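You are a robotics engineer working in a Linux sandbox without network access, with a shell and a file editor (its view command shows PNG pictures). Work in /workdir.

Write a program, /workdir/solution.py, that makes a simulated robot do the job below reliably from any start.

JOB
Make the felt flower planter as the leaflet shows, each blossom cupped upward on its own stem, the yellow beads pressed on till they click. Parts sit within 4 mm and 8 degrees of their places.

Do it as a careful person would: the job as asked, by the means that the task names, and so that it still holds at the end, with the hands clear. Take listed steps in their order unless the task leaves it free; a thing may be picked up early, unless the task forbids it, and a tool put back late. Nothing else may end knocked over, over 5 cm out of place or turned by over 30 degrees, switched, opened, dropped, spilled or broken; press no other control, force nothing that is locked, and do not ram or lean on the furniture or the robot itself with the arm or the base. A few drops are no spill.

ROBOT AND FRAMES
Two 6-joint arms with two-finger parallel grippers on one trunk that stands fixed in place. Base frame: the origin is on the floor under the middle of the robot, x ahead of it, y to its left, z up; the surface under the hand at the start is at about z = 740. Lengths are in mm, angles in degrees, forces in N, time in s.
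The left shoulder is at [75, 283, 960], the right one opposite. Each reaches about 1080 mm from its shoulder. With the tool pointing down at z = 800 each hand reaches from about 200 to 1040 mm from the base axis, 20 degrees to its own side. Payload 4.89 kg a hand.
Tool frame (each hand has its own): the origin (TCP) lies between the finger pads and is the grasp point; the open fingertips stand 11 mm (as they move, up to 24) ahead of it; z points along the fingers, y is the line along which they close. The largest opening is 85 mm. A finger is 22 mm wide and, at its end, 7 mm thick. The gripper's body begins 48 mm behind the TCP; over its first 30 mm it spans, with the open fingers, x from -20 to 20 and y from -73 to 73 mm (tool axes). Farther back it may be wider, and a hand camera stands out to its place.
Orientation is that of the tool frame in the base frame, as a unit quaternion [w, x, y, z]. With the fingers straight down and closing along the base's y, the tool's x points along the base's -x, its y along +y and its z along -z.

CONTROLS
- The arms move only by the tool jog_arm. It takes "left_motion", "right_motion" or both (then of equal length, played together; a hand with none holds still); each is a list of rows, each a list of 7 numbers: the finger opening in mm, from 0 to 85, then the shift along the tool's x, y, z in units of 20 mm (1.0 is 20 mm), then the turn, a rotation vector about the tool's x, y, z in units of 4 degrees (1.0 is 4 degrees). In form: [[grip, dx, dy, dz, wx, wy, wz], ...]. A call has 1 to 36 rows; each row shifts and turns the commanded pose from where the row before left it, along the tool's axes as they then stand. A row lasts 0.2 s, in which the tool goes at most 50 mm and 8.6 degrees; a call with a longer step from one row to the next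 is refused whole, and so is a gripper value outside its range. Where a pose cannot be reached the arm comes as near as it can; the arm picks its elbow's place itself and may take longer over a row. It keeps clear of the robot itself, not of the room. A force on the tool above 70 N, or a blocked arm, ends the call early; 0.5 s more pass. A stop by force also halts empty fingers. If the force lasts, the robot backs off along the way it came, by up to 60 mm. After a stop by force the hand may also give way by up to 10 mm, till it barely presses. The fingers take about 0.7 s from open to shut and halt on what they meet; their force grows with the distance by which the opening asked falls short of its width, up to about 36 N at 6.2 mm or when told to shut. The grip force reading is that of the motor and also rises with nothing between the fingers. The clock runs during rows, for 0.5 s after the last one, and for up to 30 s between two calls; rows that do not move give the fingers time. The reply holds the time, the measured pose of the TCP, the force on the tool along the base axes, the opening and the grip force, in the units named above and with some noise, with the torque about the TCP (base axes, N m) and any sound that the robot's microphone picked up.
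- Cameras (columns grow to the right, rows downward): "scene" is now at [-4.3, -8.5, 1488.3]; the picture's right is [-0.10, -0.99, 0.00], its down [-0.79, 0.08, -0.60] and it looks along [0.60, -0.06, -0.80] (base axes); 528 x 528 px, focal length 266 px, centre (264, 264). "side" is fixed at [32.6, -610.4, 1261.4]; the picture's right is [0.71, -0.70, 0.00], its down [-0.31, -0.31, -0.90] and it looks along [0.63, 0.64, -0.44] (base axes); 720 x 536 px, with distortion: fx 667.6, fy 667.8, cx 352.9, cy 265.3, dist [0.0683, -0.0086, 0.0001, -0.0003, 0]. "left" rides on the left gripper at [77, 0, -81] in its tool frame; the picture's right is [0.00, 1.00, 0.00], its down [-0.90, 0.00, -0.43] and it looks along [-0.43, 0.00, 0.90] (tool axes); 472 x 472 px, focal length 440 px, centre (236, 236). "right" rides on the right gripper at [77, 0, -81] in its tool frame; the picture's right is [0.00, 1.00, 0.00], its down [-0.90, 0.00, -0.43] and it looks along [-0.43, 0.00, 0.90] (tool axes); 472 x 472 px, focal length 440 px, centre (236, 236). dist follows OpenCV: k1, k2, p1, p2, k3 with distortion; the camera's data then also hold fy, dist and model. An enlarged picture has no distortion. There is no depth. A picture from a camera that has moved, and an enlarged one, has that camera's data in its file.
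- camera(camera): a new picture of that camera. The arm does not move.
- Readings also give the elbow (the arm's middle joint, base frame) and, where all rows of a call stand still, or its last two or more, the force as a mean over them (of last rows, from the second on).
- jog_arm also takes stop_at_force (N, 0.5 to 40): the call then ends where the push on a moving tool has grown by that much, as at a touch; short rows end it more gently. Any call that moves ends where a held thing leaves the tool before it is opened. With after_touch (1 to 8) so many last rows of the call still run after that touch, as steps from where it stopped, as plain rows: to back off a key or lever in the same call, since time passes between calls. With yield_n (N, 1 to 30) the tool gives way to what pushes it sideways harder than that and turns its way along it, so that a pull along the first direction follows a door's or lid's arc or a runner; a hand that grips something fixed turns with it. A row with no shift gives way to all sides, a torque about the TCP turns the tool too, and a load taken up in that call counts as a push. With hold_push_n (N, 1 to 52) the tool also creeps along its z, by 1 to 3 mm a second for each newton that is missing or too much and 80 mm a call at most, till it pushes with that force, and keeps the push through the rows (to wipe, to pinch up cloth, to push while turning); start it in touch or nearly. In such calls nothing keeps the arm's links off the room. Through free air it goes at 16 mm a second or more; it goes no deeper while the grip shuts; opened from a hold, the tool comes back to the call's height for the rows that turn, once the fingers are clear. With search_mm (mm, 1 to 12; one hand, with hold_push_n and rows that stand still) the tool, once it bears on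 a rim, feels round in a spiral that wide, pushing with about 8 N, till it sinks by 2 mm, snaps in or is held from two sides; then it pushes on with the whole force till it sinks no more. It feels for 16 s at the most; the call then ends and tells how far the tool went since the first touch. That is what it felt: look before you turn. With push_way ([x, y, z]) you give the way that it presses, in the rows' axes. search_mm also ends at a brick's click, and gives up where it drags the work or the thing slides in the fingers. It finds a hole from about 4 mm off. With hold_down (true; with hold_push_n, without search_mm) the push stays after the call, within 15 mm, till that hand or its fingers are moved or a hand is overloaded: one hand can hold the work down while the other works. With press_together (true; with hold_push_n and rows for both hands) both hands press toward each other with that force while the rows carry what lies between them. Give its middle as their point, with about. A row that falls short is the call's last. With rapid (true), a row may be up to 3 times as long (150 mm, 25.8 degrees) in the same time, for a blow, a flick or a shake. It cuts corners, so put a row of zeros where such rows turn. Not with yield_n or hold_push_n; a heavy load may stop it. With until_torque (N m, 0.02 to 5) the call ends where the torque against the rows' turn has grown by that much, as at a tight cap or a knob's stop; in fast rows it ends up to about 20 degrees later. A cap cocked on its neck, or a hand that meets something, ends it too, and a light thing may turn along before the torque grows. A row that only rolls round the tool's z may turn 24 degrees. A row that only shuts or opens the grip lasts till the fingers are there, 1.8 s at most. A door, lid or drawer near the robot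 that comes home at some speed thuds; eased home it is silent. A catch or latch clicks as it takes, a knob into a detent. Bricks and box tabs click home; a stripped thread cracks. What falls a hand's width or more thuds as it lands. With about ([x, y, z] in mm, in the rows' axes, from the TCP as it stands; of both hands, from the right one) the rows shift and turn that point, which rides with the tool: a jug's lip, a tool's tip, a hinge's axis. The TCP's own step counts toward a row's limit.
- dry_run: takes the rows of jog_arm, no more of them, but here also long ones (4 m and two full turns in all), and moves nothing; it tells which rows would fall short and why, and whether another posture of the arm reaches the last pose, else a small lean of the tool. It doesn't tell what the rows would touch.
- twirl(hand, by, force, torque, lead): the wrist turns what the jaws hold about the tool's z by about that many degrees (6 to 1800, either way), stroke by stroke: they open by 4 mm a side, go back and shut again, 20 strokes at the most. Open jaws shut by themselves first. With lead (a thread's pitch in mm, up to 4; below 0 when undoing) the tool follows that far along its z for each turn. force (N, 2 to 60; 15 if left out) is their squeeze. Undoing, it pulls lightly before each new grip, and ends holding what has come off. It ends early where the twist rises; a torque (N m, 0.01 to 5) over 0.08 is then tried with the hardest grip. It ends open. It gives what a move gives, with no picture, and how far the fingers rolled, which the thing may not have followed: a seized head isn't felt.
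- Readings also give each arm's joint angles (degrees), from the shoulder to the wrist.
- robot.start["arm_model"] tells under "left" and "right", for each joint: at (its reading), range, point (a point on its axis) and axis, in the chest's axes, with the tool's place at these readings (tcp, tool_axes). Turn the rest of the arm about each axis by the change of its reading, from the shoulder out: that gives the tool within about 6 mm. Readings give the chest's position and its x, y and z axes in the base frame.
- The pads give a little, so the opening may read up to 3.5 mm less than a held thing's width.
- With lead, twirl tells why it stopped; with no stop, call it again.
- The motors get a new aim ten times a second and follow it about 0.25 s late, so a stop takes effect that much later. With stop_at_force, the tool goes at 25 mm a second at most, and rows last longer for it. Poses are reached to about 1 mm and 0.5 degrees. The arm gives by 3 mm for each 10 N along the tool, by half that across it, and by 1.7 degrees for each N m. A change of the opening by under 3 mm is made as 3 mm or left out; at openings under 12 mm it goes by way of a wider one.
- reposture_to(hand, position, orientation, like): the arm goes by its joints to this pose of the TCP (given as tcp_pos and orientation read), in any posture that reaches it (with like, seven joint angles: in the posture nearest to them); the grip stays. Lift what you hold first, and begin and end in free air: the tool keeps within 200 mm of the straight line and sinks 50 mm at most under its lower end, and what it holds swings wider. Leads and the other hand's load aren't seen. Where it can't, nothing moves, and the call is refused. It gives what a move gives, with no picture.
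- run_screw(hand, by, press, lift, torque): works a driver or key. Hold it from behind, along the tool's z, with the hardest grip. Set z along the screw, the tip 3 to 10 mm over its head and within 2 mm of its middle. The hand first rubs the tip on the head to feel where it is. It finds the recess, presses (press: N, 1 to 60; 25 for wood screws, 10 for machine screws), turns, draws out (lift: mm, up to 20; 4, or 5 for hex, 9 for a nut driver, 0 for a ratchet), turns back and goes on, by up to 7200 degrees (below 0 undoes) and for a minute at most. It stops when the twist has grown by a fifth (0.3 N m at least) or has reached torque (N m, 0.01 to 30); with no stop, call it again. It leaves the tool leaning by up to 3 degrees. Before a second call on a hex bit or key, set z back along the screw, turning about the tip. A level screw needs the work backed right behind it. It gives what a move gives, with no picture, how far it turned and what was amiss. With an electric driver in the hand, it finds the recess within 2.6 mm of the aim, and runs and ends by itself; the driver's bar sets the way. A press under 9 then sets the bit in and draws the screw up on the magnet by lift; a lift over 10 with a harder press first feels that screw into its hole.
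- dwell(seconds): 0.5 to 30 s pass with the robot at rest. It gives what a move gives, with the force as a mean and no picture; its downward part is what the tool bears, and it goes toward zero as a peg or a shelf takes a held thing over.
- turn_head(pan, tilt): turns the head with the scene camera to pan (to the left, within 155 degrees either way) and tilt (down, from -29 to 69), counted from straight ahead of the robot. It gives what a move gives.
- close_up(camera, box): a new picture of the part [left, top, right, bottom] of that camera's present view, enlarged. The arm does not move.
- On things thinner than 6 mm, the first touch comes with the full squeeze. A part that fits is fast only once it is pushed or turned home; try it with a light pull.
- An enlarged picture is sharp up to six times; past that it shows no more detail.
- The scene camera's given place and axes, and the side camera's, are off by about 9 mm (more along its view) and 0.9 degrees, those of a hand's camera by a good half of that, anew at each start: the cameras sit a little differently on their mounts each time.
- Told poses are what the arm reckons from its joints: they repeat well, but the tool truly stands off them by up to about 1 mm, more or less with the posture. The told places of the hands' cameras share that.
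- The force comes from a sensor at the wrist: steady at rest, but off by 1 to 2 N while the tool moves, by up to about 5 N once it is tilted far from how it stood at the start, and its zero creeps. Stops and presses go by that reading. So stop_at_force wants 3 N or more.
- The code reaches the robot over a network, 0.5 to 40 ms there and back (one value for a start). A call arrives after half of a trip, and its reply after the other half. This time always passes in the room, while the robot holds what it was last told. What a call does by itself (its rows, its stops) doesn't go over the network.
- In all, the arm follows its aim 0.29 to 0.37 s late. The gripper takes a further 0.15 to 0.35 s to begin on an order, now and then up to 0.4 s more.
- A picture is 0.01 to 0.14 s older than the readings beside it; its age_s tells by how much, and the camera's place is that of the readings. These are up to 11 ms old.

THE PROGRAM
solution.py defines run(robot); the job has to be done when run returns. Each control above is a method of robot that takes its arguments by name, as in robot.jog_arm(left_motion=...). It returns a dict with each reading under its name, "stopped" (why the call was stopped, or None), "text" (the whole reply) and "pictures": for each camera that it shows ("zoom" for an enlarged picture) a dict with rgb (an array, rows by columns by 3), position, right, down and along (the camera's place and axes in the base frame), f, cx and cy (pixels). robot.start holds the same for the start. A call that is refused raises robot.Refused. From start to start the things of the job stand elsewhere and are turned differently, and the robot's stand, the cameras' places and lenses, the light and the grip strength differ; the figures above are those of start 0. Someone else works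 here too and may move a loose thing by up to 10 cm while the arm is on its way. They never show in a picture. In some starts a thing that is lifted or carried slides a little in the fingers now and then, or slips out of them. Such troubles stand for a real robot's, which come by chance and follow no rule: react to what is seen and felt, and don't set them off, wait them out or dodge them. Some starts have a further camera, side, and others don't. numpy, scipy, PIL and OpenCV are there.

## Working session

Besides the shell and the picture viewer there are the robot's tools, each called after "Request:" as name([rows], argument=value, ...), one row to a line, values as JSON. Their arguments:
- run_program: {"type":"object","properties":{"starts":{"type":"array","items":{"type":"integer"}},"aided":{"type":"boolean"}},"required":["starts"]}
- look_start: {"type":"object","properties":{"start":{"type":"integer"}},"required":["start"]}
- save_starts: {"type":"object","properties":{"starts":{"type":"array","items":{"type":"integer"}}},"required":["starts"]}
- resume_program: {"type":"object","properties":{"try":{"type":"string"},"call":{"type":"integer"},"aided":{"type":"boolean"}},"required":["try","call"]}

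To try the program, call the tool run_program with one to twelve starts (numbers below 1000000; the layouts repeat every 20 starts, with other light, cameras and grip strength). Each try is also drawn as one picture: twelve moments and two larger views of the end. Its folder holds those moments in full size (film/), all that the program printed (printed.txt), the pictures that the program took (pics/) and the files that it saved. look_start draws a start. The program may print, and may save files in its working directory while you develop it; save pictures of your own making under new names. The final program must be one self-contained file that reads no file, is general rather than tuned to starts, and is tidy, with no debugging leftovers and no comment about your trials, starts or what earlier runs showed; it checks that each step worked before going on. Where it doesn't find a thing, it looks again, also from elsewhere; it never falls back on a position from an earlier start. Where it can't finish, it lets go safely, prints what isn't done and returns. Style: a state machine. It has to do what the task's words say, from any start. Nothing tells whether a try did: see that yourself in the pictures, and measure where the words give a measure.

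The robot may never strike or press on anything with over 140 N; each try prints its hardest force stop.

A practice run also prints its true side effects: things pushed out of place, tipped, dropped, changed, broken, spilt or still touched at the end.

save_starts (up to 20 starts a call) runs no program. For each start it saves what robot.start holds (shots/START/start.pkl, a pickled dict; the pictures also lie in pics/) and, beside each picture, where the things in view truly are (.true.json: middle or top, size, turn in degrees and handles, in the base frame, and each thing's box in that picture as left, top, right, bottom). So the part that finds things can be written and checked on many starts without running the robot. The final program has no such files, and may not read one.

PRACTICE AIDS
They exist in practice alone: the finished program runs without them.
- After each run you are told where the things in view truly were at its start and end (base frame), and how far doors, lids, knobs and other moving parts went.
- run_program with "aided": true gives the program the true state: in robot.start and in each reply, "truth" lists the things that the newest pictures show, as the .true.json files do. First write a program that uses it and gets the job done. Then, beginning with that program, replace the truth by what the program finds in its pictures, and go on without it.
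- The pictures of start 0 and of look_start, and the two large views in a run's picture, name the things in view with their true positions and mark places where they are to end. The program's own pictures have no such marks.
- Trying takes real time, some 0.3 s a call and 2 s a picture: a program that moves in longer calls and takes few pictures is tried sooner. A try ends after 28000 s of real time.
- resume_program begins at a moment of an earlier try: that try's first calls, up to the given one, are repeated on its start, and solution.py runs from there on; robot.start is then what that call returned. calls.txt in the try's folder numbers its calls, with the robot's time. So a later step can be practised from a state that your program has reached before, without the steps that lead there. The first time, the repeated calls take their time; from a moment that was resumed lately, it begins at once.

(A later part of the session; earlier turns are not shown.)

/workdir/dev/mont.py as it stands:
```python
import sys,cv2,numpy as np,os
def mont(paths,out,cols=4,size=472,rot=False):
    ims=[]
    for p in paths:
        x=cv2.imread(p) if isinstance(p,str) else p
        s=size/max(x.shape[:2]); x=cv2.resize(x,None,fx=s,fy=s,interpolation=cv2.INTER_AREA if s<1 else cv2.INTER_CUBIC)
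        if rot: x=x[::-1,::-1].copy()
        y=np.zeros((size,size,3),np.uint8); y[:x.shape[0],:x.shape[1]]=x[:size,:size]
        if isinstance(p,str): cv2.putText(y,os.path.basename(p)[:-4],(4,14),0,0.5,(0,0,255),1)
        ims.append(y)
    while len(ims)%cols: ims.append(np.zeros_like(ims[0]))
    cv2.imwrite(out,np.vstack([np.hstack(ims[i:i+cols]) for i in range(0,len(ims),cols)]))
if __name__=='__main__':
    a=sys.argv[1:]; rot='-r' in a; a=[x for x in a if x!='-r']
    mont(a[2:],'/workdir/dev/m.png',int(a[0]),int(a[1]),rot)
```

Request:
run_program(starts=[0,3,5])

```text
start 0: the program ran to its end; ended at 363 s after 246 calls; force stops 0; side effects: none; picture: runs/017_start0/film.png
truly, at the start (base frame, mm): short stem middle [690.0, 260.0, 802.0], turned -90.0 degrees; felt leaf middle [690.0, 40.0, 786.0], turned -90.0 degrees; large purple blossom middle [520.0, 241.0, 764.0], turned -90.0 degrees; small white blossom middle [590.0, -329.0, 764.0], turned -90.0 degrees; long stem middle [690.0, 212.0, 819.0], turned -90.0 degrees; felt leaf middle [690.0, -20.0, 786.0], turned -90.0 degrees; large pink blossom middle [608.0, 241.0, 764.0], turned -90.0 degrees; small purple blossom middle [515.0, -251.0, 764.0], turned -90.0 degrees; short stem middle [690.0, 116.0, 802.0], turned -90.0 degrees; felt leaf middle [690.0, -80.0, 786.0], turned -90.0 degrees; large blue blossom middle [520.0, 153.0, 764.0], turned -90.0 degrees; small pink blossom middle [590.0, -251.0, 764.0], turned -90.0 degrees; long stem middle [690.0, 164.0, 819.0], turned -90.0 degrees; felt leaf middle [690.0, -140.0, 786.0], turned -90.0 degrees; large white blossom middle [608.0, 153.0, 764.0], turned -90.0 degrees; small blue blossom middle [515.0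, -329.0, 764.0], turned -90.0 degrees
truly, at the end (base frame, mm): short stem middle [573.0, 55.0, 816.0], turned -90.0 degrees; felt leaf middle [533.0, 55.0, 804.0], turned 86.0 degrees; large purple blossom middle [520.0, 241.0, 764.0], turned -90.0 degrees; small white blossom middle [590.0, -329.0, 764.0], turned -90.0 degrees; long stem middle [573.0, -15.0, 833.0], turned -90.0 degrees; felt leaf middle [533.0, -15.0, 804.0], turned -89.0 degrees; large pink blossom middle [608.0, 241.0, 764.0], turned -90.0 degrees; small purple blossom middle [515.0, -251.0, 764.0], turned -90.0 degrees; short stem middle [573.0, -85.0, 816.0], turned -90.0 degrees; felt leaf middle [533.0, -85.0, 804.0], turned -89.0 degrees; large blue blossom middle [520.0, 153.0, 764.0], turned -90.0 degrees; small pink blossom middle [590.0, -251.0, 764.0], turned -90.0 degrees; long stem middle [573.0, -155.0, 833.0], turned -89.0 degrees; felt leaf middle [533.0, -155.0, 804.0], turned -88.0 degrees; large white blossom middle [608.0, 153.0, 764.0], turned -90.0 degrees; small blue blossom middle [515.0, -329.0, 764.0], turned -90.0 degrees
SLIDE leaf of flower 1 18.6
leaf of flower 1: the left arm was stopped: stopped in row 7 (left hand): the held thing left the tool; the commanded pose is now the measured one
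leaf of flower 1: the fingers closed to 19.1 mm
SLIDE leaf of flower 2 11.5
SLIDE leaf of flower 3 13.8
SLIDE leaf of flower 4 10.6
SLIDE short stem of flower 1 16.6
SLIDE short stem of flower 3 15.7
SLIDE long stem of flower 2 2.6
long stem of flower 2: it stopped 24 mm short
SLIDE long stem of flower 4 12.9
long stem of flower 4: the left arm fell short of its aim
long stem of flower 4: the left arm fell short of its aim
long stem of flower 4: the left arm fell short of its aim
long stem of flower 4: it stopped 31 mm short
Not done: large purple blossom of flower 1, large blue blossom of flower 3, large pink blossom of flower 2, large white blossom of flower 4, small white blossom of flower 1, small pink blossom of flower 3, small purple blossom of flower 2, small blue blossom of flower 4, bead of flower 1, bead of flower 3, bead of flower 2, bead of flower 4

start 3: the program ran to its end; ended at 272 s after 205 calls; force stops 0; side effects: none; picture: runs/017_start3/film.png
truly, at the start (base frame, mm): short stem middle [790.0, 210.0, 802.0], turned -90.0 degrees; felt leaf middle [790.0, -10.0, 786.0], turned -90.0 degrees; large purple blossom middle [620.0, 191.0, 764.0], turned -90.0 degrees; small white blossom middle [690.0, -379.0, 764.0], turned -90.0 degrees; long stem middle [790.0, 162.0, 819.0], turned -90.0 degrees; felt leaf middle [790.0, -70.0, 786.0], turned -90.0 degrees; large pink blossom middle [708.0, 191.0, 764.0], turned -90.0 degrees; small purple blossom middle [615.0, -301.0, 764.0], turned -90.0 degrees; short stem middle [790.0, 66.0, 802.0], turned -90.0 degrees; felt leaf middle [790.0, -130.0, 786.0], turned -90.0 degrees; large blue blossom middle [620.0, 103.0, 764.0], turned -90.0 degrees; small pink blossom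 middle [690.0, -301.0, 764.0], turned -90.0 degrees; long stem middle [790.0, 114.0, 819.0], turned -90.0 degrees; felt leaf middle [790.0, -190.0, 786.0], turned -90.0 degrees; large white blossom middle [708.0, 103.0, 764.0], turned -90.0 degrees; small blue blossom middle [615.0, -379.0, 764.0], turned -90.0 degrees
truly, at the end (base frame, mm): short stem middle [673.0, 5.0, 816.0], turned -90.0 degrees; felt leaf middle [633.0, 5.0, 804.0], turned -88.0 degrees; large purple blossom middle [620.0, 191.0, 764.0], turned -90.0 degrees; small white blossom middle [690.0, -379.0, 764.0], turned -90.0 degrees; long stem middle [673.0, -65.0, 833.0], turned -90.0 degrees; felt leaf middle [633.0, -65.0, 804.0], turned -88.0 degrees; large pink blossom middle [708.0, 191.0, 764.0], turned -90.0 degrees; small purple blossom middle [615.0, -301.0, 764.0], turned -90.0 degrees; short stem middle [673.0, -135.0, 816.0], turned -90.0 degrees; felt leaf middle [633.0, -135.0, 804.0], turned -90.0 degrees; large blue blossom middle [620.0, 103.0, 764.0], turned -90.0 degrees; small pink blossom middle [690.0, -301.0, 764.0], turned -90.0 degrees; long stem middle [673.0, -205.0, 833.0], turned -90.0 degrees; felt leaf middle [633.0, -205.0, 804.0], turned -91.0 degrees; large white blossom middle [708.0, 103.0, 764.0], turned -90.0 degrees; small blue blossom middle [615.0, -379.0, 764.0], turned -90.0 degrees
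SLIDE leaf of flower 1 17.6
SLIDE leaf of flower 2 14.1
SLIDE leaf of flower 3 11.3
SLIDE leaf of flower 4 5.9
leaf of flower 4: it stopped 21 mm short
SLIDE short stem of flower 1 3.9
short stem of flower 1: it stopped 25 mm short
SLIDE short stem of flower 3 5.2
short stem of flower 3: it stopped 26 mm short
SLIDE long stem of flower 2 11.5
long stem of flower 2: the left arm fell short of its aim
long stem of flower 2: the left arm fell short of its aim
long stem of flower 2: it stopped 31 mm short
long stem of flower 2: it stopped 20 mm short
SLIDE long stem of flower 4 5.3
Not done: large purple blossom of flower 1, large blue blossom of flower 3, large pink blossom of flower 2, large white blossom of flower 4, small white blossom of flower 1, small pink blossom of flower 3, small purple blossom of flower 2, small blue blossom of flower 4, bead of flower 1, bead of flower 3, bead of flower 2, bead of flower 4

start 5: the program ran to its end; ended at 767 s after 398 calls; force stops 0; side effects: none; picture: runs/017_start5/film.png
truly, at the start (base frame, mm): short stem middle [690.0, 160.0, 802.0], turned -90.0 degrees; felt leaf middle [690.0, -60.0, 786.0], turned -90.0 degrees; large purple blossom middle [520.0, 141.0, 764.0], turned -90.0 degrees; small white blossom middle [590.0, -429.0, 764.0], turned -90.0 degrees; long stem middle [690.0, 112.0, 819.0], turned -90.0 degrees; felt leaf middle [690.0, -120.0, 786.0], turned -90.0 degrees; large pink blossom middle [608.0, 141.0, 764.0], turned -90.0 degrees; small purple blossom middle [515.0, -351.0, 764.0], turned -90.0 degrees; short stem middle [690.0, 16.0, 802.0], turned -90.0 degrees; felt leaf middle [690.0, -180.0, 786.0], turned -90.0 degrees; large blue blossom middle [520.0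, 53.0, 764.0], turned -90.0 degrees; small pink blossom middle [590.0, -351.0, 764.0], turned -90.0 degrees; long stem middle [690.0, 64.0, 819.0], turned -90.0 degrees; felt leaf middle [690.0, -240.0, 786.0], turned -90.0 degrees; large white blossom middle [608.0, 53.0, 764.0], turned -90.0 degrees; small blue blossom middle [515.0, -429.0, 764.0], turned -90.0 degrees
truly, at the end (base frame, mm): short stem middle [690.0, 160.0, 802.0], turned -90.0 degrees; felt leaf middle [551.0, -73.0, 788.0], turned -172.0 degrees; large purple blossom middle [520.0, 141.0, 764.0], turned -90.0 degrees; small white blossom middle [590.0, -429.0, 764.0], turned -90.0 degrees; long stem middle [690.0, 112.0, 819.0], turned -90.0 degrees; felt leaf middle [488.0, -121.0, 754.0], turned 176.0 degrees; large pink blossom middle [608.0, 141.0, 764.0], turned -90.0 degrees; small purple blossom middle [515.0, -351.0, 764.0], turned -90.0 degrees; short stem middle [690.0, 16.0, 802.0], turned -90.0 degrees; felt leaf middle [489.0, -187.0, 754.0], turned 168.0 degrees; large blue blossom middle [520.0, 53.0, 764.0], turned -90.0 degrees; small pink blossom middle [590.0, -351.0, 764.0], turned -90.0 degrees; long stem middle [690.0, 64.0, 819.0], turned -90.0 degrees; felt leaf middle [690.0, -240.0, 786.0], turned -90.0 degrees; large white blossom middle [608.0, 53.0, 764.0], turned -90.0 degrees; small blue blossom middle [515.0, -429.0, 764.0], turned -90.0 degrees
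of flower 2: it is not seen in its place
leaf of flower 2: it is not seen in its place
leaf of flower 2: it is not seen in its place
leaf of flower 2: it is not seen in its place
leaf of flower 2: neither hand can get at it
leaf of flower 2: neither hand can get at it
leaf of flower 2: neither hand can get at it
leaf of flower 2: neither hand can get at it
leaf of flower 2: neither hand can get at it
leaf of flower 2: neither hand can get at it
leaf of flower 2: neither hand can get at it
leaf of flower 2: neither hand can get at it
leaf of flower 2: neither hand can get at it
SLIDE leaf of flower 3 2.5
leaf of flower 3: it is not seen in its place
leaf of flower 3: it is not seen in its place
leaf of flower 3: it is not seen in its place
leaf of flower 3: neither hand can get at it
leaf of flower 3: neither hand can get at it
leaf of flower 3: neither hand can get at it
leaf of flower 3: neither hand can get at it
leaf of flower 3: neither hand can get at it
leaf of flower 3: neither hand can get at it
leaf of flower 3: neither hand can get at it
leaf of flower 3: neither hand can get at it
leaf of flower 3: neither hand can get at it
leaf of flower 3: neither hand can get at it
leaf of flower 3: neither hand can get at it
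leaf of flower 3: neither hand can get at it
leaf of flower 3: the right arm fell short of its aim
leaf of flower 3: the right arm fell short of its aim
leaf of flower 3: the right arm fell short of its aim
leaf of flower 3: the right arm fell short of its aim
leaf of flower 3: the right arm fell short of its aim
leaf of flower 3: the right arm fell short of its aim
leaf of flower 3: the right arm fell short of its aim
leaf of flower 3: the right arm fell short of its aim
leaf of flower 3: the right arm fell short of its aim
leaf of flower 3: the right arm fell short of its aim
leaf of flower 3: the right arm fell short of its aim
leaf of flower 3: the right arm fell short of its aim
leaf of flower 3: the right arm fell short of its aim
Not done: leaf of flower 1, leaf of flower 2, leaf of flower 3, leaf of flower 4, short stem of flower 1, short stem of flower 3, long stem of flower 2, long stem of flower 4, large purple blossom of flower 1, large blue blossom of flower 3, large pink blossom of flower 2, large white blossom of flower 4, small white blossom of flower 1, small pink blossom of flower 3, small purple blossom of flower 2, small blue blossom of flower 4, bead of flower 1, bead of flower 3, bead of flower 2, bead of flower 4
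```

```bash
cd /workdir; sed -n 1,75p runs/017_start5/log.txt | cut -c1-190
```

```text
    0.0 FIND_KIT  cpu 1
    2.6       r 9  [ 420.  -539.6 1000.1] yaw -0.0 tilt 0.3 open 85.1 gf 0.0 F [-0.4, 0.4, -0.1] 
    4.9       l 8  [419.5 539.8 999.8] yaw 0.0 tilt 0.3 open 85.1 gf 0.0 F [0.8, -0.5, 0.0] 
    4.9 CALIBRATE  cpu 1
    9.8       r 12  [ 488.1 -146.   971.2] yaw 0.0 tilt 0.0 open 85.1 gf 0.0 F [-1.0, 0.1, 0.2] 
   13.7       r 12  [ 558.4 -201.3  872.6] yaw 85.2 tilt 0.3 open 85.1 gf 0.1 F [-0.4, 0.6, 0.4] 
   18.2       r 15  [ 592.6 -216.6  866.4] yaw -0.1 tilt 25.1 open 85.1 gf 0.1 F [-1.6, 0.8, -0.5] 
   20.8       r 7  [520.  -76.5 864.9] yaw -0.1 tilt 22.1 open 85.1 gf 0.1 F [-0.1, -0.7, 0.4] 
   25.1       r 15  [557.9 -91.4 872.5] yaw -85.1 tilt 0.3 open 85.1 gf 0.2 F [-0.4, 0.7, 0.3] 
   25.1    mount [-2.2   0.28 -6.41] [ 0.43 -0.26  0.16] kit [ 555.05 -149.94  783.84] 0.10933873762505354 rms 0.08404993829755696 [2, 2, 2, 2, 2, 2, 2, 2, 2, 2, 2, 2, 2, 2]
   25.1 CALIBRATE  cpu 5
   29.6       r 14  [ 419.5 -540.6 1000.4] yaw -0.1 tilt 0.3 open 85.1 gf 0.0 F [-0.4, 0.7, -0.3] 
   34.1       l 19  [ 502.5 -149.5  973.2] yaw 0.0 tilt 0.0 open 85.1 gf 0.0 F [0.0, -0.3, 0.1] 
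   38.0       l 12  [ 555.8 -205.8  874.5] yaw 85.1 tilt 0.4 open 85.1 gf 0.0 F [0.3, -0.1, 0.1] 
   41.4       l 10  [ 581.4 -199.2  868. ] yaw 40.0 tilt 24.8 open 85.1 gf 0.1 F [-0.8, 0.0, -1.0] 
   45.1       l 12  [518.1 -81.1 865.4] yaw 0.2 tilt 21.7 open 85.1 gf 0.0 F [0.6, -0.8, -0.4] 
   49.3       l 15  [555.7 -95.9 873.1] yaw -85.1 tilt 0.1 open 85.1 gf 0.2 F [-0.1, -0.2, -0.3] 
   49.3    mount [0.96 2.99 3.34] [ 0.75  0.03 -0.14] kit [ 555.26 -149.57  783.29] -0.10613328920895171 rms 0.13242637395891765 [2, 2, 2, 2, 2, 2, 2, 2, 2, 2, 2, 2, 2, 2]
   49.3 CHOOSE  cpu 9
   49.3 LOCATE leaf of flower 1 cpu 9
   49.3    plan leaf of flower 1: left home True width 4.0 cost 4.1 pick yaw -90 tilt 0 put yaw -90 tilt 0 lean 0->0 foot 188.0
   51.8       l 5  [689.85 -59.96 868.45] yaw -89.9 tilt 0.2 open 19.5 gf 0.0 F [-0.3, -0.2, -0.3] 
   51.8    fit 012_locate share 0.98 n 124 d [ 0.24  0.38 -0.07] rot [ 0.81 -0.06 -0.02] at [690.07 -59.99 800.27]
   51.8    SLIDE leaf of flower 1 16.212453386242476
   51.8 PICK leaf of flower 1 cpu 9
   54.5       l 9 {'stop_at_force': 4.0} [690.35 -60.36 830.55] yaw -89.9 tilt 0.2 open 19.5 gf 0.0 F [0.3, -0.1, -0.3] 
   55.9       l 1  [690.35 -60.36 830.35] yaw -89.9 tilt 0.2 open 2.6 gf 32.1 F [0.3, 0.4, -0.1] 
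   57.2       l 3  [690.05 -60.26 854.15] yaw -89.9 tilt 0.2 open 2.6 gf 32.3 F [-0.2, 0.3, -0.5] 
   57.2 AIM leaf of flower 1 cpu 9
   59.4       l 7  [532.51 -49.65 877.55] yaw -89.9 tilt 0.2 open 2.6 gf 31.8 F [0.5, -0.4, -0.3] 
   59.4    fit 013_aim share 0.27 n 76 d [1.04 0.31 0.  ] rot [-1.11  3.69  0.02] at [533.58 -46.14 828.36]
   59.4    fit 014_aim share 0.29 n 88 d [0.5  0.61 0.  ] rot [-0.08  3.27 -0.32] at [533.34 -46.56 822.34]
   59.4    fit 015_aim share 0.47 n 93 d [ 1.74 -0.82  0.01] rot [-0.58 -0.19  0.32] at [532.3  -47.53 816.25]
   59.4    fit 016_aim share 0.48 n 91 d [-0.37  0.18  0.  ] rot [ 0.13 -0.95  0.46] at [532.76 -50.31 810.25]
   59.4    fit 017_aim share 0.63 n 94 d [-3.92 -0.   -0.01] rot [-0.02 -0.33 -0.46] at [532.72 -53.37 804.26]
   59.4    fit 018_aim share 0.83 n 60 d [ 0.36 -0.53 -0.01] rot [0. 0. 0.] at [533.21 -45.51 783.83]
   59.4 INSERT leaf of flower 1 cpu 10
   61.2       l 3  [533.08 -42.05 876.05] yaw -90.4 tilt 0.5 open 2.6 gf 32.3 F [0.1, -0.5, 0.0] 
   63.7       l 11 {'stop_at_force': 4.0} [533.38 -42.25 862.05] yaw -90.4 tilt 0.5 open 2.6 gf 31.9 F [0.1, 0.2, 0.4] ["stopped in row 10 (left hand): the force on the tool changed by as mu
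   65.0       l 1  [533.38 -42.25 862.05] yaw -90.4 tilt 0.5 open 16.0 gf 0.0 F [0.1, 0.2, 0.0] 
   66.3       l 3  [533.18 -41.55 916.75] yaw -90.4 tilt 0.5 open 16.0 gf 0.2 F [0.1, 0.1, -1.0] 
   66.3 VERIFY leaf of flower 1 cpu 10
   66.3    fit 019_verify share 0.12 n 120 d [ 0.01 -0.    0.04] rot [0.03 0.77 1.78] at [533.52 -45.   818.38]
   66.3    !!! Trouble('it is not seen in its place')
   66.3 RECOVER leaf of flower 1 cpu 10
   67.9       l 4  [532.88 -41.65 967.15] yaw -90.4 tilt 0.5 open 16.0 gf 0.0 F [0.2, -0.1, -0.3] 
   67.9 CHOOSE leaf of flower 1 cpu 10
   67.9 SEARCH leaf of flower 1 cpu 10
   71.5       l 14  [ 494.4   -46.4  1025.55] yaw 0.1 tilt 9.9 open 85.1 gf 0.1 F [0.3, -0.2, -0.4] 
   71.5    examine leaf of flower 1 [551.44 -88.76 783.84] area 722
   74.6       l 12  [ 527.83 -108.87  971.55] yaw 75.0 tilt 0.2 open 85.1 gf 0.1 F [0.2, -0.1, -0.2] 
   77.8       l 12  [510.96 -89.44 922.45] yaw 0.2 tilt 4.9 open 85.1 gf 0.1 F [0.3, -0.8, 0.1] 
   81.0       l 12  [542.26 -62.22 924.55] yaw -75.1 tilt 0.3 open 85.1 gf 0.1 F [-0.3, -0.1, -0.1] 
   81.0    loose 027 share 0.78 n 886
   81.0    -> True [550.11 -77.23 788.88] axis [ 0.07 -0.99 -0.09]
   81.0 CHOOSE leaf of flower 1 cpu 14
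   81.0 LOCATE leaf of flower 1 cpu 14
   81.0    plan leaf of flower 1: right home True width 24.5 cost 13.4 pick yaw -86 tilt 62 put yaw 2 tilt 33 lean 95->0 foot 188.0
   90.2       l 17  [419.59 540.33 998.75] yaw -0.1 tilt 0.2 open 85.1 gf 0.0 F [0.6, -0.4, -0.4] 
   94.9       r 20  [ 552.2 -102.6  860.7] yaw -85.9 tilt 61.9 open 36.8 gf 0.2 F [-2.7, 0.3, -2.4] 
   94.9    fit 029_locate share 0.98 n 329 d [ 0.08 -1.12  0.29] rot [-0.64 -1.58 -0.17] at [550.19 -78.35 789.17]
   94.9 PICK leaf of flower 1 cpu 16
   98.3       r 13 {'stop_at_force': 4.0} [ 552.6 -102.4  804.4] yaw -85.8 tilt 61.8 open 36.8 gf 0.0 F [-2.1, 1.2, -1.8] 
   99.6       r 1  [ 552.6 -102.5  804.6] yaw -86.0 tilt 61.9 open 19.8 gf 3.3 F [-1.6, 1.4, -1.5] 
   99.6    !!! Trouble('the fingers closed to 19.8 mm')
   99.6 RECOVER leaf of flower 1 cpu 16
  100.9       r 1  [ 552.5 -102.7  803.9] yaw -85.8 tilt 61.8 open 31.7 gf 0.1 F [-2.1, 1.3, -2.0] 
  102.3       r 4  [ 552.5 -102.7  854.1] yaw -85.8 tilt 61.8 open 31.7 gf 0.0 F [-1.7, 1.7, -2.4] 
  102.3 CHOOSE leaf of flower 1 cpu 16
  102.3 LOCATE leaf of flower 1 cpu 16
  102.3    plan leaf of flower 1: right home True width 24.5 cost 12.6 pick yaw -86 tilt 62 put yaw 2 tilt 33 lean 95->0 foot 188.0
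  104.6       r 2  [ 551.4 -102.8  860.1] yaw -86.0 tilt 61.9 open 36.8 gf 0.1 F [-3.1, 1.0, -2.8] 
  104.6    fit 032_locate share 0.97 n 328 d [0.95 0.54 0.34] rot [-0.51 -1.89  0.29] at [550.99 -77.74 789.22]
  104.6 PICK leaf of flower 1 cpu 17
  108.1       r 13 {'stop_at_force': 4.0} [ 552.6 -102.5  804.3] yaw -85.8 tilt 61.8 open 36.8 gf 0.0 F [-2.2, 2.2, -2.0] 
```

```bash
cd /workdir; r=runs/017_start5; python3 dev/mont.py 3 472 $r/015_aim.jpg $r/016_aim.jpg $r/017_aim.jpg $r/027_loose.jpg $r/029_locate.jpg; grep -E "SLIDE|fit .*aim|!!!|LOCATE|plan |PICK|SEARCH|-> " $r/log.txt | cut -c1-170 | sed -n 8,140p
```

```text
   59.4    fit 016_aim share 0.48 n 91 d [-0.37  0.18  0.  ] rot [ 0.13 -0.95  0.46] at [532.76 -50.31 810.25]
   59.4    fit 017_aim share 0.63 n 94 d [-3.92 -0.   -0.01] rot [-0.02 -0.33 -0.46] at [532.72 -53.37 804.26]
   59.4    fit 018_aim share 0.83 n 60 d [ 0.36 -0.53 -0.01] rot [0. 0. 0.] at [533.21 -45.51 783.83]
   66.3    !!! Trouble('it is not seen in its place')
   67.9 SEARCH leaf of flower 1 cpu 10
   81.0    -> True [550.11 -77.23 788.88] axis [ 0.07 -0.99 -0.09]
   81.0 LOCATE leaf of flower 1 cpu 14
   81.0    plan leaf of flower 1: right home True width 24.5 cost 13.4 pick yaw -86 tilt 62 put yaw 2 tilt 33 lean 95->0 foot 188.0
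   94.9 PICK leaf of flower 1 cpu 16
   99.6    !!! Trouble('the fingers closed to 19.8 mm')
  102.3 LOCATE leaf of flower 1 cpu 16
  102.3    plan leaf of flower 1: right home True width 24.5 cost 12.6 pick yaw -86 tilt 62 put yaw 2 tilt 33 lean 95->0 foot 188.0
  104.6 PICK leaf of flower 1 cpu 17
  109.3    !!! Trouble('the fingers closed to 19.8 mm')
  112.1 LOCATE leaf of flower 1 cpu 17
  112.1    plan leaf of flower 1: right home True width 24.5 cost 12.6 pick yaw -86 tilt 62 put yaw 2 tilt 33 lean 95->0 foot 188.0
  115.2 PICK leaf of flower 1 cpu 19
  119.9    !!! Trouble('the fingers closed to 19.8 mm')
  122.7 LOCATE leaf of flower 1 cpu 19
  122.7    plan leaf of flower 1: right home True width 24.5 cost 12.8 pick yaw -86 tilt 62 put yaw 2 tilt 33 lean 95->0 foot 188.0
  124.7 PICK leaf of flower 1 cpu 20
  129.6    !!! Trouble('the fingers closed to 19.8 mm')
  132.3 LOCATE leaf of flower 1 cpu 20
  132.3    plan leaf of flower 1: right home True width 24.5 cost 12.9 pick yaw -86 tilt 62 put yaw 2 tilt 33 lean 95->0 foot 188.0
  134.9 PICK leaf of flower 1 cpu 21
  139.6    !!! Trouble('the fingers closed to 19.5 mm')
  142.3 LOCATE leaf of flower 1 cpu 21
  142.3    plan leaf of flower 1: right home True width 24.5 cost 13.6 pick yaw -85 tilt 62 put yaw 2 tilt 33 lean 95->0 foot 188.0
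  145.2 PICK leaf of flower 1 cpu 22
  150.0    !!! Trouble('the fingers closed to 18.9 mm')
  152.8 LOCATE leaf of flower 1 cpu 23
  152.8    plan leaf of flower 1: right home True width 24.5 cost 13.5 pick yaw -85 tilt 62 put yaw 2 tilt 33 lean 95->0 foot 188.0
  155.4 PICK leaf of flower 1 cpu 24
  160.1    !!! Trouble('the fingers closed to 19.2 mm')
  163.1 LOCATE leaf of flower 1 cpu 24
  163.1    plan leaf of flower 1: right home True width 24.5 cost 15.0 pick yaw -86 tilt 52 put yaw 2 tilt 43 lean 95->0 foot 188.0
  165.3 PICK leaf of flower 1 cpu 25
  170.1    !!! Trouble('the fingers closed to 19.8 mm')
  172.8 LOCATE leaf of flower 1 cpu 25
  172.8    plan leaf of flower 1: right home True width 24.5 cost 15.5 pick yaw -86 tilt 52 put yaw 2 tilt 43 lean 95->0 foot 188.0
  175.7 PICK leaf of flower 1 cpu 26
  180.7    !!! Trouble('the fingers closed to 19.8 mm')
  183.4 LOCATE leaf of flower 1 cpu 26
  183.4    plan leaf of flower 1: right home True width 24.5 cost 12.8 pick yaw -85 tilt 62 put yaw 2 tilt 33 lean 95->0 foot 188.0
  185.6 PICK leaf of flower 1 cpu 27
  190.5    !!! Trouble('the fingers closed to 19.8 mm')
  193.2 LOCATE leaf of flower 1 cpu 28
  193.2    plan leaf of flower 1: right home True width 24.5 cost 15.8 pick yaw -85 tilt 52 put yaw 2 tilt 43 lean 95->0 foot 188.0
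  196.0 PICK leaf of flower 1 cpu 29
  200.7    !!! Trouble('the fingers closed to 19.8 mm')
  203.4 LOCATE leaf of flower 1 cpu 29
  203.4    plan leaf of flower 1: right home True width 24.5 cost 15.1 pick yaw -84 tilt 62 put yaw 2 tilt 33 lean 95->0 foot 188.0
  205.8 PICK leaf of flower 1 cpu 31
  210.6    !!! Trouble('the fingers closed to 19.8 mm')
  213.3 LOCATE leaf of flower 1 cpu 31
  213.3    plan leaf of flower 1: right home True width 24.5 cost 15.4 pick yaw -84 tilt 62 put yaw 2 tilt 33 lean 95->0 foot 188.0
  216.6 PICK leaf of flower 1 cpu 32
  221.5    !!! Trouble('the fingers closed to 19.8 mm')
  224.2 LOCATE leaf of flower 1 cpu 32
  224.2    plan leaf of flower 1: right home True width 24.5 cost 14.9 pick yaw -83 tilt 62 put yaw 2 tilt 33 lean 95->0 foot 188.0
  227.1 PICK leaf of flower 1 cpu 34
  231.8    !!! Trouble('the fingers closed to 19.8 mm')
  234.3 LOCATE leaf of flower 2 cpu 34
  234.3    plan leaf of flower 2: right home True width 4.0 cost 3.8 pick yaw -90 tilt 0 put yaw -90 tilt 0 lean 0->0 foot 188.0
  237.1    SLIDE leaf of flower 2 8.561951416565076
  237.1 PICK leaf of flower 2 cpu 34
  245.6    fit 072_aim share 0.41 n 74 d [ 0.71 -0.71  0.  ] rot [-0.56  3.46  0.46] at [ 532.3  -116.35  827.08]
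  245.6    fit 073_aim share 0.46 n 76 d [-0.37 -0.09  0.  ] rot [-0.29  0.95  0.11] at [ 532.82 -118.6   821.01]
  245.6    fit 074_aim share 0.57 n 77 d [-2.9   0.17 -0.  ] rot [-0.03  0.27  0.57] at [ 532.93 -121.53  815.01]
  245.6    fit 075_aim share 0.59 n 82 d [-3.27  0.19 -0.01] rot [-0.02 -2.3   0.56] at [ 532.94 -124.    809.03]
  245.6    fit 076_aim share 0.12 n 93 d [0.91 0.03 0.  ] rot [-0.06  0.66 -0.07] at [ 532.8  -117.31  803.01]
  245.6    fit 077_aim share 0.29 n 66 d [1.46 0.36 0.  ] rot [-0.39  3.36 -0.5 ] at [ 533.3  -118.21  827.  ]
  245.6    fit 078_aim share 0.40 n 75 d [-0.03  0.    0.  ] rot [-0.18  4.18 -0.11] at [ 532.84 -118.84  821.02]
  245.6    fit 079_aim share 0.53 n 79 d [-2.98  0.1  -0.01] rot [-0.1   4.01  0.8 ] at [ 532.89 -121.47  815.04]
  245.6    fit 080_aim share 0.53 n 82 d [-3.41  0.09 -0.01] rot [-0.1   0.99  0.27] at [ 532.91 -123.98  809.06]
  245.6    fit 081_aim share 0.47 n 85 d [-2.75  0.26 -0.01] rot [-0.01 -1.94 -0.34] at [ 533.03 -125.94  803.19]
  245.6    fit 082_aim share 0.39 n 74 d [ 0.93 -0.27  0.  ] rot [-0.13 -1.27 -0.05] at [ 532.51 -115.99  827.09]
  245.6    fit 083_aim share 0.48 n 76 d [-0.65 -0.36  0.  ] rot [-0.52 -2.97 -0.22] at [ 532.67 -118.74  821.04]
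  245.6    fit 084_aim share 0.57 n 79 d [-2.34 -0.12 -0.  ] rot [-0.15 -4.04  0.24] at [ 532.73 -121.52  815.05]
  245.6    fit 085_aim share 0.28 n 90 d [-1.43  0.1  -0.  ] rot [ 0.55 -5.02 -0.35] at [ 532.37 -121.84  809.08]
  245.6    fit 086_aim share 0.12 n 97 d [-0.28 -0.19 -0.  ] rot [ 0.65 -0.25 -0.07] at [ 531.92 -116.78  803.14]
  245.6    fit 087_aim share 0.24 n 49 d [1.   0.04 0.  ] rot [-0.07  1.79  0.06] at [ 532.8  -122.03  827.25]
  245.6    fit 088_aim share 0.34 n 71 d [ 1.21 -0.14  0.  ] rot [-0.2   5.07 -0.26] at [ 532.72 -119.61  821.1 ]
  245.6    fit 089_aim share 0.47 n 75 d [-0.14  0.04  0.  ] rot [-0.16  2.93  0.34] at [ 532.87 -121.97  815.19]
  245.6    fit 090_aim share 0.56 n 81 d [-2.84 -0.12 -0.01] rot [-0.2   2.52 -0.5 ] at [ 532.82 -124.7   809.23]
  245.6    fit 091_aim share 0.43 n 85 d [-2.81 -0.36 -0.01] rot [-0.48  1.21 -0.18] at [ 532.85 -125.63  803.31]
  245.6    fit 092_aim share 0.36 n 74 d [ 0.4  -0.07  0.  ] rot [ 0.08 -5.39 -0.01] at [ 532.61 -116.07  827.13]
  245.6    fit 093_aim share 0.48 n 76 d [-1.39 -0.67  0.  ] rot [-0.58 -6.19  0.23] at [ 532.43 -118.91  821.13]
  245.6    fit 094_aim share 0.23 n 93 d [-1.21  0.01 -0.  ] rot [ 0.83 -3.88 -0.85] at [ 532.09 -117.72  815.25]
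  245.6    fit 095_aim share 0.19 n 108 d [-0.84  0.01 -0.01] rot [-0.26  3.59  0.32] at [ 532.96 -111.64  809.96]
  245.6    fit 096_aim share 0.15 n 103 d [-0.31  0.11 -0.  ] rot [-0.58  0.57  0.29] at [ 533.38 -113.51  803.57]
  245.6    fit 097_aim share 0.34 n 44 d [2.08 0.01 0.01] rot [-0.01  4.74 -0.01] at [ 532.76 -122.5   827.49]
  245.6    fit 098_aim share 0.30 n 50 d [0.73 0.08 0.  ] rot [-0.2   1.98 -0.07] at [ 532.95 -125.02  821.79]
  245.6    fit 099_aim share 0.39 n 66 d [1.05 0.18 0.  ] rot [-0.03  3.48  0.67] at [ 532.86 -123.44  815.64]
  245.6    fit 100_aim share 0.57 n 75 d [-0.7   0.15 -0.  ] rot [-0.13  3.21 -0.51] at [ 533.06 -125.04  809.68]
  245.6    fit 101_aim share 0.63 n 79 d [-0.81  0.12  0.  ] rot [-0.28 -0.29  0.93] at [ 533.01 -128.02  804.08]
  245.6    fit 102_aim share 0.76 n 60 d [-0.01  0.26 -0.01] rot [0. 0. 0.] at [ 532.97 -114.72  783.83]
  259.8    !!! Trouble('it is not seen in its place')
  261.5 SEARCH leaf of flower 2 cpu 38
  272.5    -> True [ 532.93 -142.76  794.49] axis [ 0.   -0.97  0.22]
  272.5 LOCATE leaf of flower 2 cpu 41
  272.5    plan leaf of flower 2: right home True width 4.0 cost 6.8 pick yaw -89 tilt 62 put yaw -90 tilt 15 lean 77->0 foot 188.0
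  282.9 PICK leaf of flower 2 cpu 42
  292.6    fit 114_aim share 0.42 n 91 d [-1.05  0.29 -0.  ] rot [-0.12  0.87 -1.06] at [ 533.32 -119.58  828.22]
  292.6    fit 115_aim share 0.51 n 92 d [-3.81 -0.58 -0.01] rot [-0.29 -1.42  0.58] at [ 532.74 -123.69  823.12]
  292.6    fit 116_aim share 0.20 n 106 d [-1.14 -0.11 -0.  ] rot [ 0.69 -2.81 -0.5 ] at [ 532.37 -122.33  816.57]
  292.6    fit 117_aim share 0.14 n 105 d [-0.59  0.8  -0.  ] rot [-2.02 -1.34  1.11] at [ 535.78 -120.8   810.29]
  292.6    fit 118_aim share 0.07 n 106 d [1.37 0.06 0.  ] rot [-0.22  1.76  0.14] at [ 533.35 -116.    803.54]
  292.6    fit 119_aim share 0.38 n 85 d [ 0.41 -0.07  0.  ] rot [ 0.02  1.88 -0.22] at [ 532.97 -120.42  828.17]
  292.6    fit 120_aim share 0.49 n 92 d [-3.25 -0.59 -0.01] rot [-0.4   1.71  0.18] at [ 532.77 -123.86  823.15]
  292.6    fit 121_aim share 0.39 n 97 d [-0.57  0.62  0.  ] rot [ 0.33 -5.25 -0.99] at [ 533.4  -126.4   817.45]
  292.6    fit 122_aim share 0.21 n 99 d [-1.6   0.02 -0.  ] rot [ 0.59 -4.78 -0.35] at [ 532.57 -127.55  811.66]
  292.6    fit 123_aim share 0.14 n 101 d [-0.67 -0.69 -0.  ] rot [ 2.07 -1.94 -1.05] at [ 530.24 -124.41  804.98]
  292.6    fit 124_aim share 0.45 n 90 d [-1.57 -0.33 -0.  ] rot [-0.23 -3.38  0.38] at [ 532.9  -119.66  828.31]
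  292.6    fit 125_aim share 0.18 n 113 d [ 0.2  -0.14  0.  ] rot [ 0.99 -0.31 -1.69] at [ 531.99 -116.25  821.74]
  292.6    fit 126_aim share 0.17 n 108 d [-1.75 -0.15 -0.  ] rot [ 0.95 -4.62 -1.03] at [ 532.03 -121.51  816.5 ]
  292.6    fit 127_aim share 0.11 n 109 d [-0.5   0.78 -0.  ] rot [-2.03 -1.1   1.53] at [ 535.88 -117.68  809.96]
  292.6    fit 128_aim share 0.07 n 108 d [0.56 0.12 0.  ] rot [-0.27  0.09  0.01] at [ 533.42 -115.6   803.62]
  292.6    fit 129_aim share 0.30 n 76 d [ 0.82 -0.11  0.  ] rot [-0.21  2.16  0.07] at [ 533.08 -122.64  828.65]
  292.6    fit 130_aim share 0.48 n 90 d [-1.4   0.54 -0.  ] rot [ 0.25  2.17 -2.01] at [ 533.42 -124.56  823.24]
  292.6    fit 131_aim share 0.41 n 96 d [-1.48  0.31 -0.  ] rot [ 0.22 -0.46  0.2 ] at [ 533.24 -126.39  817.68]
  292.6    fit 132_aim share 0.37 n 90 d [ 0.99 -0.05  0.01] rot [-0.07 -6.63  0.44] at [ 533.12 -129.27  812.39]
  292.6    fit 133_aim share 0.14 n 96 d [-0.11  0.7  -0.  ] rot [-2.01 -0.21  0.71] at [ 535.81 -124.92  805.3 ]
  292.6    fit 134_aim share 0.48 n 90 d [-1.89  0.99  0.  ] rot [ 0.28 -7.58 -2.38] at [ 533.56 -119.52  828.36]
  292.6    fit 135_aim share 0.18 n 115 d [-0.91  0.17  0.  ] rot [-0.77 -2.14  1.51] at [ 534.   -115.7   821.99]
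  292.6    fit 136_aim share 0.11 n 116 d [-0.31  0.91 -0.  ] rot [-1.97 -0.32  1.92] at [ 535.84 -113.94  815.88]
  292.6    fit 137_aim share 0.03 n 114 d [ 0.87 -0.06  0.  ] rot [ 0.24  1.85 -0.36] at [ 532.66 -110.91  809.64]
  292.6    fit 138_aim share 0.12 n 114 d [ 0.48 -0.01  0.  ] rot [-0.02  1.64  0.11] at [ 533.07 -111.3   803.73]
  292.6    fit 139_aim share 0.27 n 70 d [ 1.27 -0.18  0.  ] rot [0.29 4.24 0.21] at [ 532.72 -124.34  829.19]
  292.6    fit 140_aim share 0.46 n 81 d [ 1.34 -0.05  0.01] rot [-0.19  2.26  0.52] at [ 533.14 -125.1   823.56]
  292.6    fit 141_aim share 0.60 n 82 d [-0.64  0.18  0.  ] rot [-0.02 -1.37  0.48] at [ 533.28 -129.44  818.87]
  292.6    fit 142_aim share 0.38 n 94 d [-1.17  0.15 -0.  ] rot [ 0.03 -0.34  0.63] at [ 533.22 -129.23  812.77]
  292.6    fit 143_aim share 0.12 n 88 d [-0.66 -0.19 -0.  ] rot [ 0.74 -3.09 -0.23] at [ 532.2  -131.35  807.34]
```

View /workdir/dev/m.png

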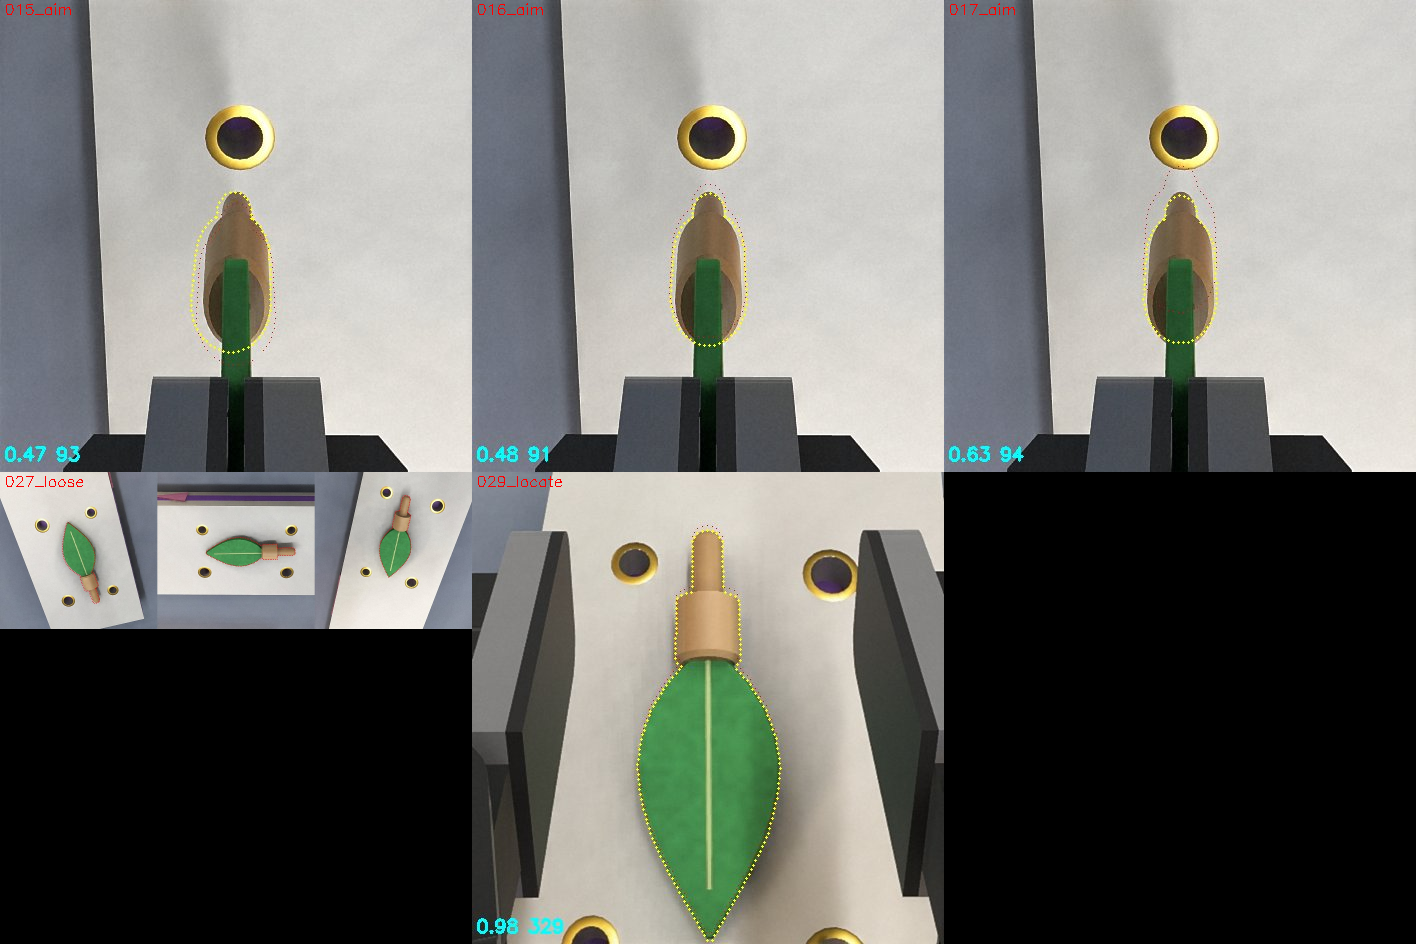

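```bash
cd /workdir; grep -h -A2 "PICK leaf" runs/017_start5/log.txt runs/017_start0/log.txt runs/015_start*/log.txt runs/013*/log.txt| grep -E " 1  \[" | awk '{print $(NF-12), $(NF-11), $0}' | cut -c1-150 | grep -v "open 2\.[0-9] " | sed 's/.*yaw/yaw/' ; grep -E "SLIDE|!!!|LOCATE|plan |SEARCH|-> |VERIFY|fit .*verify" runs/017_start5/log.txt | cut -c1-170 | sed -n 62,130p
```

```text
yaw -86.0 tilt 61.9 open 19.8 gf 3.3 F [-1.6, 1.4, -1.5] 
yaw -86.0 tilt 61.9 open 19.8 gf 3.2 F [-2.2, 1.7, -1.5] 
yaw -86.0 tilt 61.9 open 19.8 gf 4.1 F [-2.1, 0.8, -2.2] 
yaw -85.5 tilt 62.0 open 19.8 gf 3.2 F [-1.8, 1.3, -0.9] 
yaw -85.3 tilt 62.5 open 19.5 gf 3.8 F [-2.0, 1.2, -1.6] 
yaw -85.4 tilt 62.0 open 18.9 gf 5.2 F [-2.7, 1.2, -0.9] 
yaw -85.4 tilt 62.0 open 19.2 gf 4.4 F [-2.5, 0.7, -1.8] 
yaw -85.8 tilt 51.9 open 19.8 gf 3.5 F [-2.2, 1.3, -0.4] 
yaw -85.4 tilt 51.9 open 19.8 gf 3.8 F [-2.0, 0.4, -1.7] 
yaw -85.1 tilt 62.0 open 19.8 gf 3.3 F [-2.1, 0.9, -1.6] 
yaw -84.4 tilt 52.3 open 19.8 gf 3.7 F [-1.5, 0.1, -1.0] 
yaw -83.4 tilt 62.1 open 19.8 gf 3.7 F [-2.1, 1.4, -2.6] 
yaw -83.5 tilt 61.6 open 19.8 gf 3.5 F [-2.5, 1.8, -1.2] 
yaw -82.1 tilt 62.0 open 19.8 gf 3.4 F [-1.6, 1.1, -1.0] 
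yaw -8.0 tilt 0.1 open 19.1 gf 3.9 F [-0.7, 0.1, 2.8] 
yaw -8.0 tilt 0.1 open 20.0 gf 3.1 F [-0.2, -0.5, 0.6] 
yaw 89.2 tilt 62.1 open 20.0 gf 2.5 F [1.1, 0.7, -1.0] 
yaw 76.2 tilt 0.0 open 8.9 gf 6.8 F [-0.4, -0.3, 0.1] ['stops so far: 1, the hardest at 70 N']
yaw 91.5 tilt 0.0 open 7.8 gf 14.0 F [-0.1, 0.0, 0.1] ['stops so far: 1, the hardest at 70 N']
yaw 89.7 tilt 0.2 open 8.5 gf 8.2 F [0.0, 0.0, 0.0] ['stops so far: 1, the hardest at 70 N']
yaw 87.2 tilt 62.0 open 20.4 gf 3.3 F [-2.2, 2.3, -2.2] ['stops so far: 1, the hardest at 70 N']
  306.2    fit 160_verify share 0.17 n 119 d [ 0.01  0.03 -0.61] rot [-0.88 -0.04 -0.32] at [ 532.97 -114.21  817.72]
  306.2    !!! Trouble('it is not seen in its place')
  307.9 SEARCH leaf of flower 2 cpu 49
  320.7    -> True [ 533.97 -138.5   794.52] axis [ 0.03 -0.97  0.23]
  320.7 LOCATE leaf of flower 2 cpu 52
  320.7    plan leaf of flower 2: right home True width 4.0 cost 6.9 pick yaw -87 tilt 62 put yaw -90 tilt 15 lean 77->0 foot 188.0
  354.7 VERIFY leaf of flower 2 cpu 59
  354.7    fit 217_verify share 0.13 n 119 d [ 0.06 -0.01  0.04] rot [ 0.27 -1.3   0.01] at [ 531.95 -115.23  818.37]
  354.7    !!! Trouble('it is not seen in its place')
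  356.3 SEARCH leaf of flower 2 cpu 59
  369.2    -> True [ 532.72 -138.53  794.48] axis [ 0.   -0.97  0.22]
  369.2 LOCATE leaf of flower 2 cpu 62
  369.2    plan leaf of flower 2: right home True width 4.0 cost 6.9 pick yaw -89 tilt 62 put yaw -90 tilt 15 lean 77->0 foot 188.0
  400.1 VERIFY leaf of flower 2 cpu 67
  400.1    fit 257_verify share 0.18 n 119 d [ 0.15  0.06 -0.82] rot [-1.16 -0.17  2.55] at [ 532.96 -113.95  817.51]
  400.1    !!! Trouble('it is not seen in its place')
  401.8 SEARCH leaf of flower 2 cpu 67
  414.9    -> True [ 534.28 -138.37  794.48] axis [ 0.05 -0.97  0.22]
  414.9 LOCATE leaf of flower 2 cpu 72
  414.9    plan leaf of flower 2: right home True width 4.0 cost 7.5 pick yaw -86 tilt 62 put yaw -90 tilt 15 lean 77->0 foot 188.0
  449.2 VERIFY leaf of flower 2 cpu 79
  449.2    fit 314_verify share 0.24 n 120 d [-0.05  0.06 -0.78] rot [-1.44 -0.42  2.82] at [ 532.55 -113.71  817.55]
  449.2    !!! Trouble('it is not seen in its place')
  450.9 SEARCH leaf of flower 2 cpu 80
  464.0    -> True [ 533.25 -138.1   794.29] axis [ 0.03 -0.98  0.21]
  464.0 LOCATE leaf of flower 2 cpu 84
  464.0    plan leaf of flower 2: right home True width 4.0 cost 8.2 pick yaw -87 tilt 62 put yaw -90 tilt 16 lean 78->0 foot 188.0
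  499.0 VERIFY leaf of flower 2 cpu 92
  499.0    fit 371_verify share 0.13 n 120 d [-0.    0.01 -0.08] rot [-0.19 -0.12  0.07] at [ 532.88 -114.81  818.26]
  499.0    !!! Trouble('it is not seen in its place')
  500.6 SEARCH leaf of flower 2 cpu 92
  513.5    -> True [ 488.12 -120.52  755.08] axis [-0.08 -0.99 -0.09]
  513.5 LOCATE leaf of flower 2 cpu 96
  513.5    no plan for leaf of flower 2
  513.5    !!! Trouble('neither hand can get at it')
  521.1 LOCATE leaf of flower 2 cpu 99
  521.1    no plan for leaf of flower 2
  521.1    !!! Trouble('neither hand can get at it')
  524.4 LOCATE leaf of flower 2 cpu 101
  524.4    no plan for leaf of flower 2
  524.4    !!! Trouble('neither hand can get at it')
  527.4 LOCATE leaf of flower 2 cpu 102
  527.4    no plan for leaf of flower 2
  527.4    !!! Trouble('neither hand can get at it')
  530.4 LOCATE leaf of flower 2 cpu 104
  530.4    no plan for leaf of flower 2
  530.4    !!! Trouble('neither hand can get at it')
  534.3 LOCATE leaf of flower 2 cpu 106
  534.3    no plan for leaf of flower 2
  534.3    !!! Trouble('neither hand can get at it')
  538.0 LOCATE leaf of flower 2 cpu 108
  538.0    no plan for leaf of flower 2
  538.0    !!! Trouble('neither hand can get at it')
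  541.8 LOCATE leaf of flower 2 cpu 111
  541.8    no plan for leaf of flower 2
  541.8    !!! Trouble('neither hand can get at it')
  545.6 LOCATE leaf of flower 2 cpu 113
  545.6    no plan for leaf of flower 2
  545.6    !!! Trouble('neither hand can get at it')
  548.9 LOCATE leaf of flower 3 cpu 115
  548.9    plan leaf of flower 3: right home True width 4.0 cost 3.7 pick yaw -90 tilt 0 put yaw -90 tilt 0 lean 0->0 foot 188.0
  552.5    SLIDE leaf of flower 3 2.493490175842066
  575.6 VERIFY leaf of flower 3 cpu 120
  575.6    fit 430_verify share 0.14 n 157 d [0.08 0.01 0.79] rot [-0.26  0.26  0.32] at [ 533.42 -184.76  819.13]
  575.6    !!! Trouble('it is not seen in its place')
  577.2 SEARCH leaf of flower 3 cpu 120
  588.7    -> True [ 534.14 -211.04  794.57] axis [ 0.03 -0.97  0.23]
  588.7 LOCATE leaf of flower 3 cpu 123
  588.7    plan leaf of flower 3: right home True width 4.0 cost 6.7 pick yaw -87 tilt 62 put yaw -90 tilt 15 lean 77->0 foot 188.0
```

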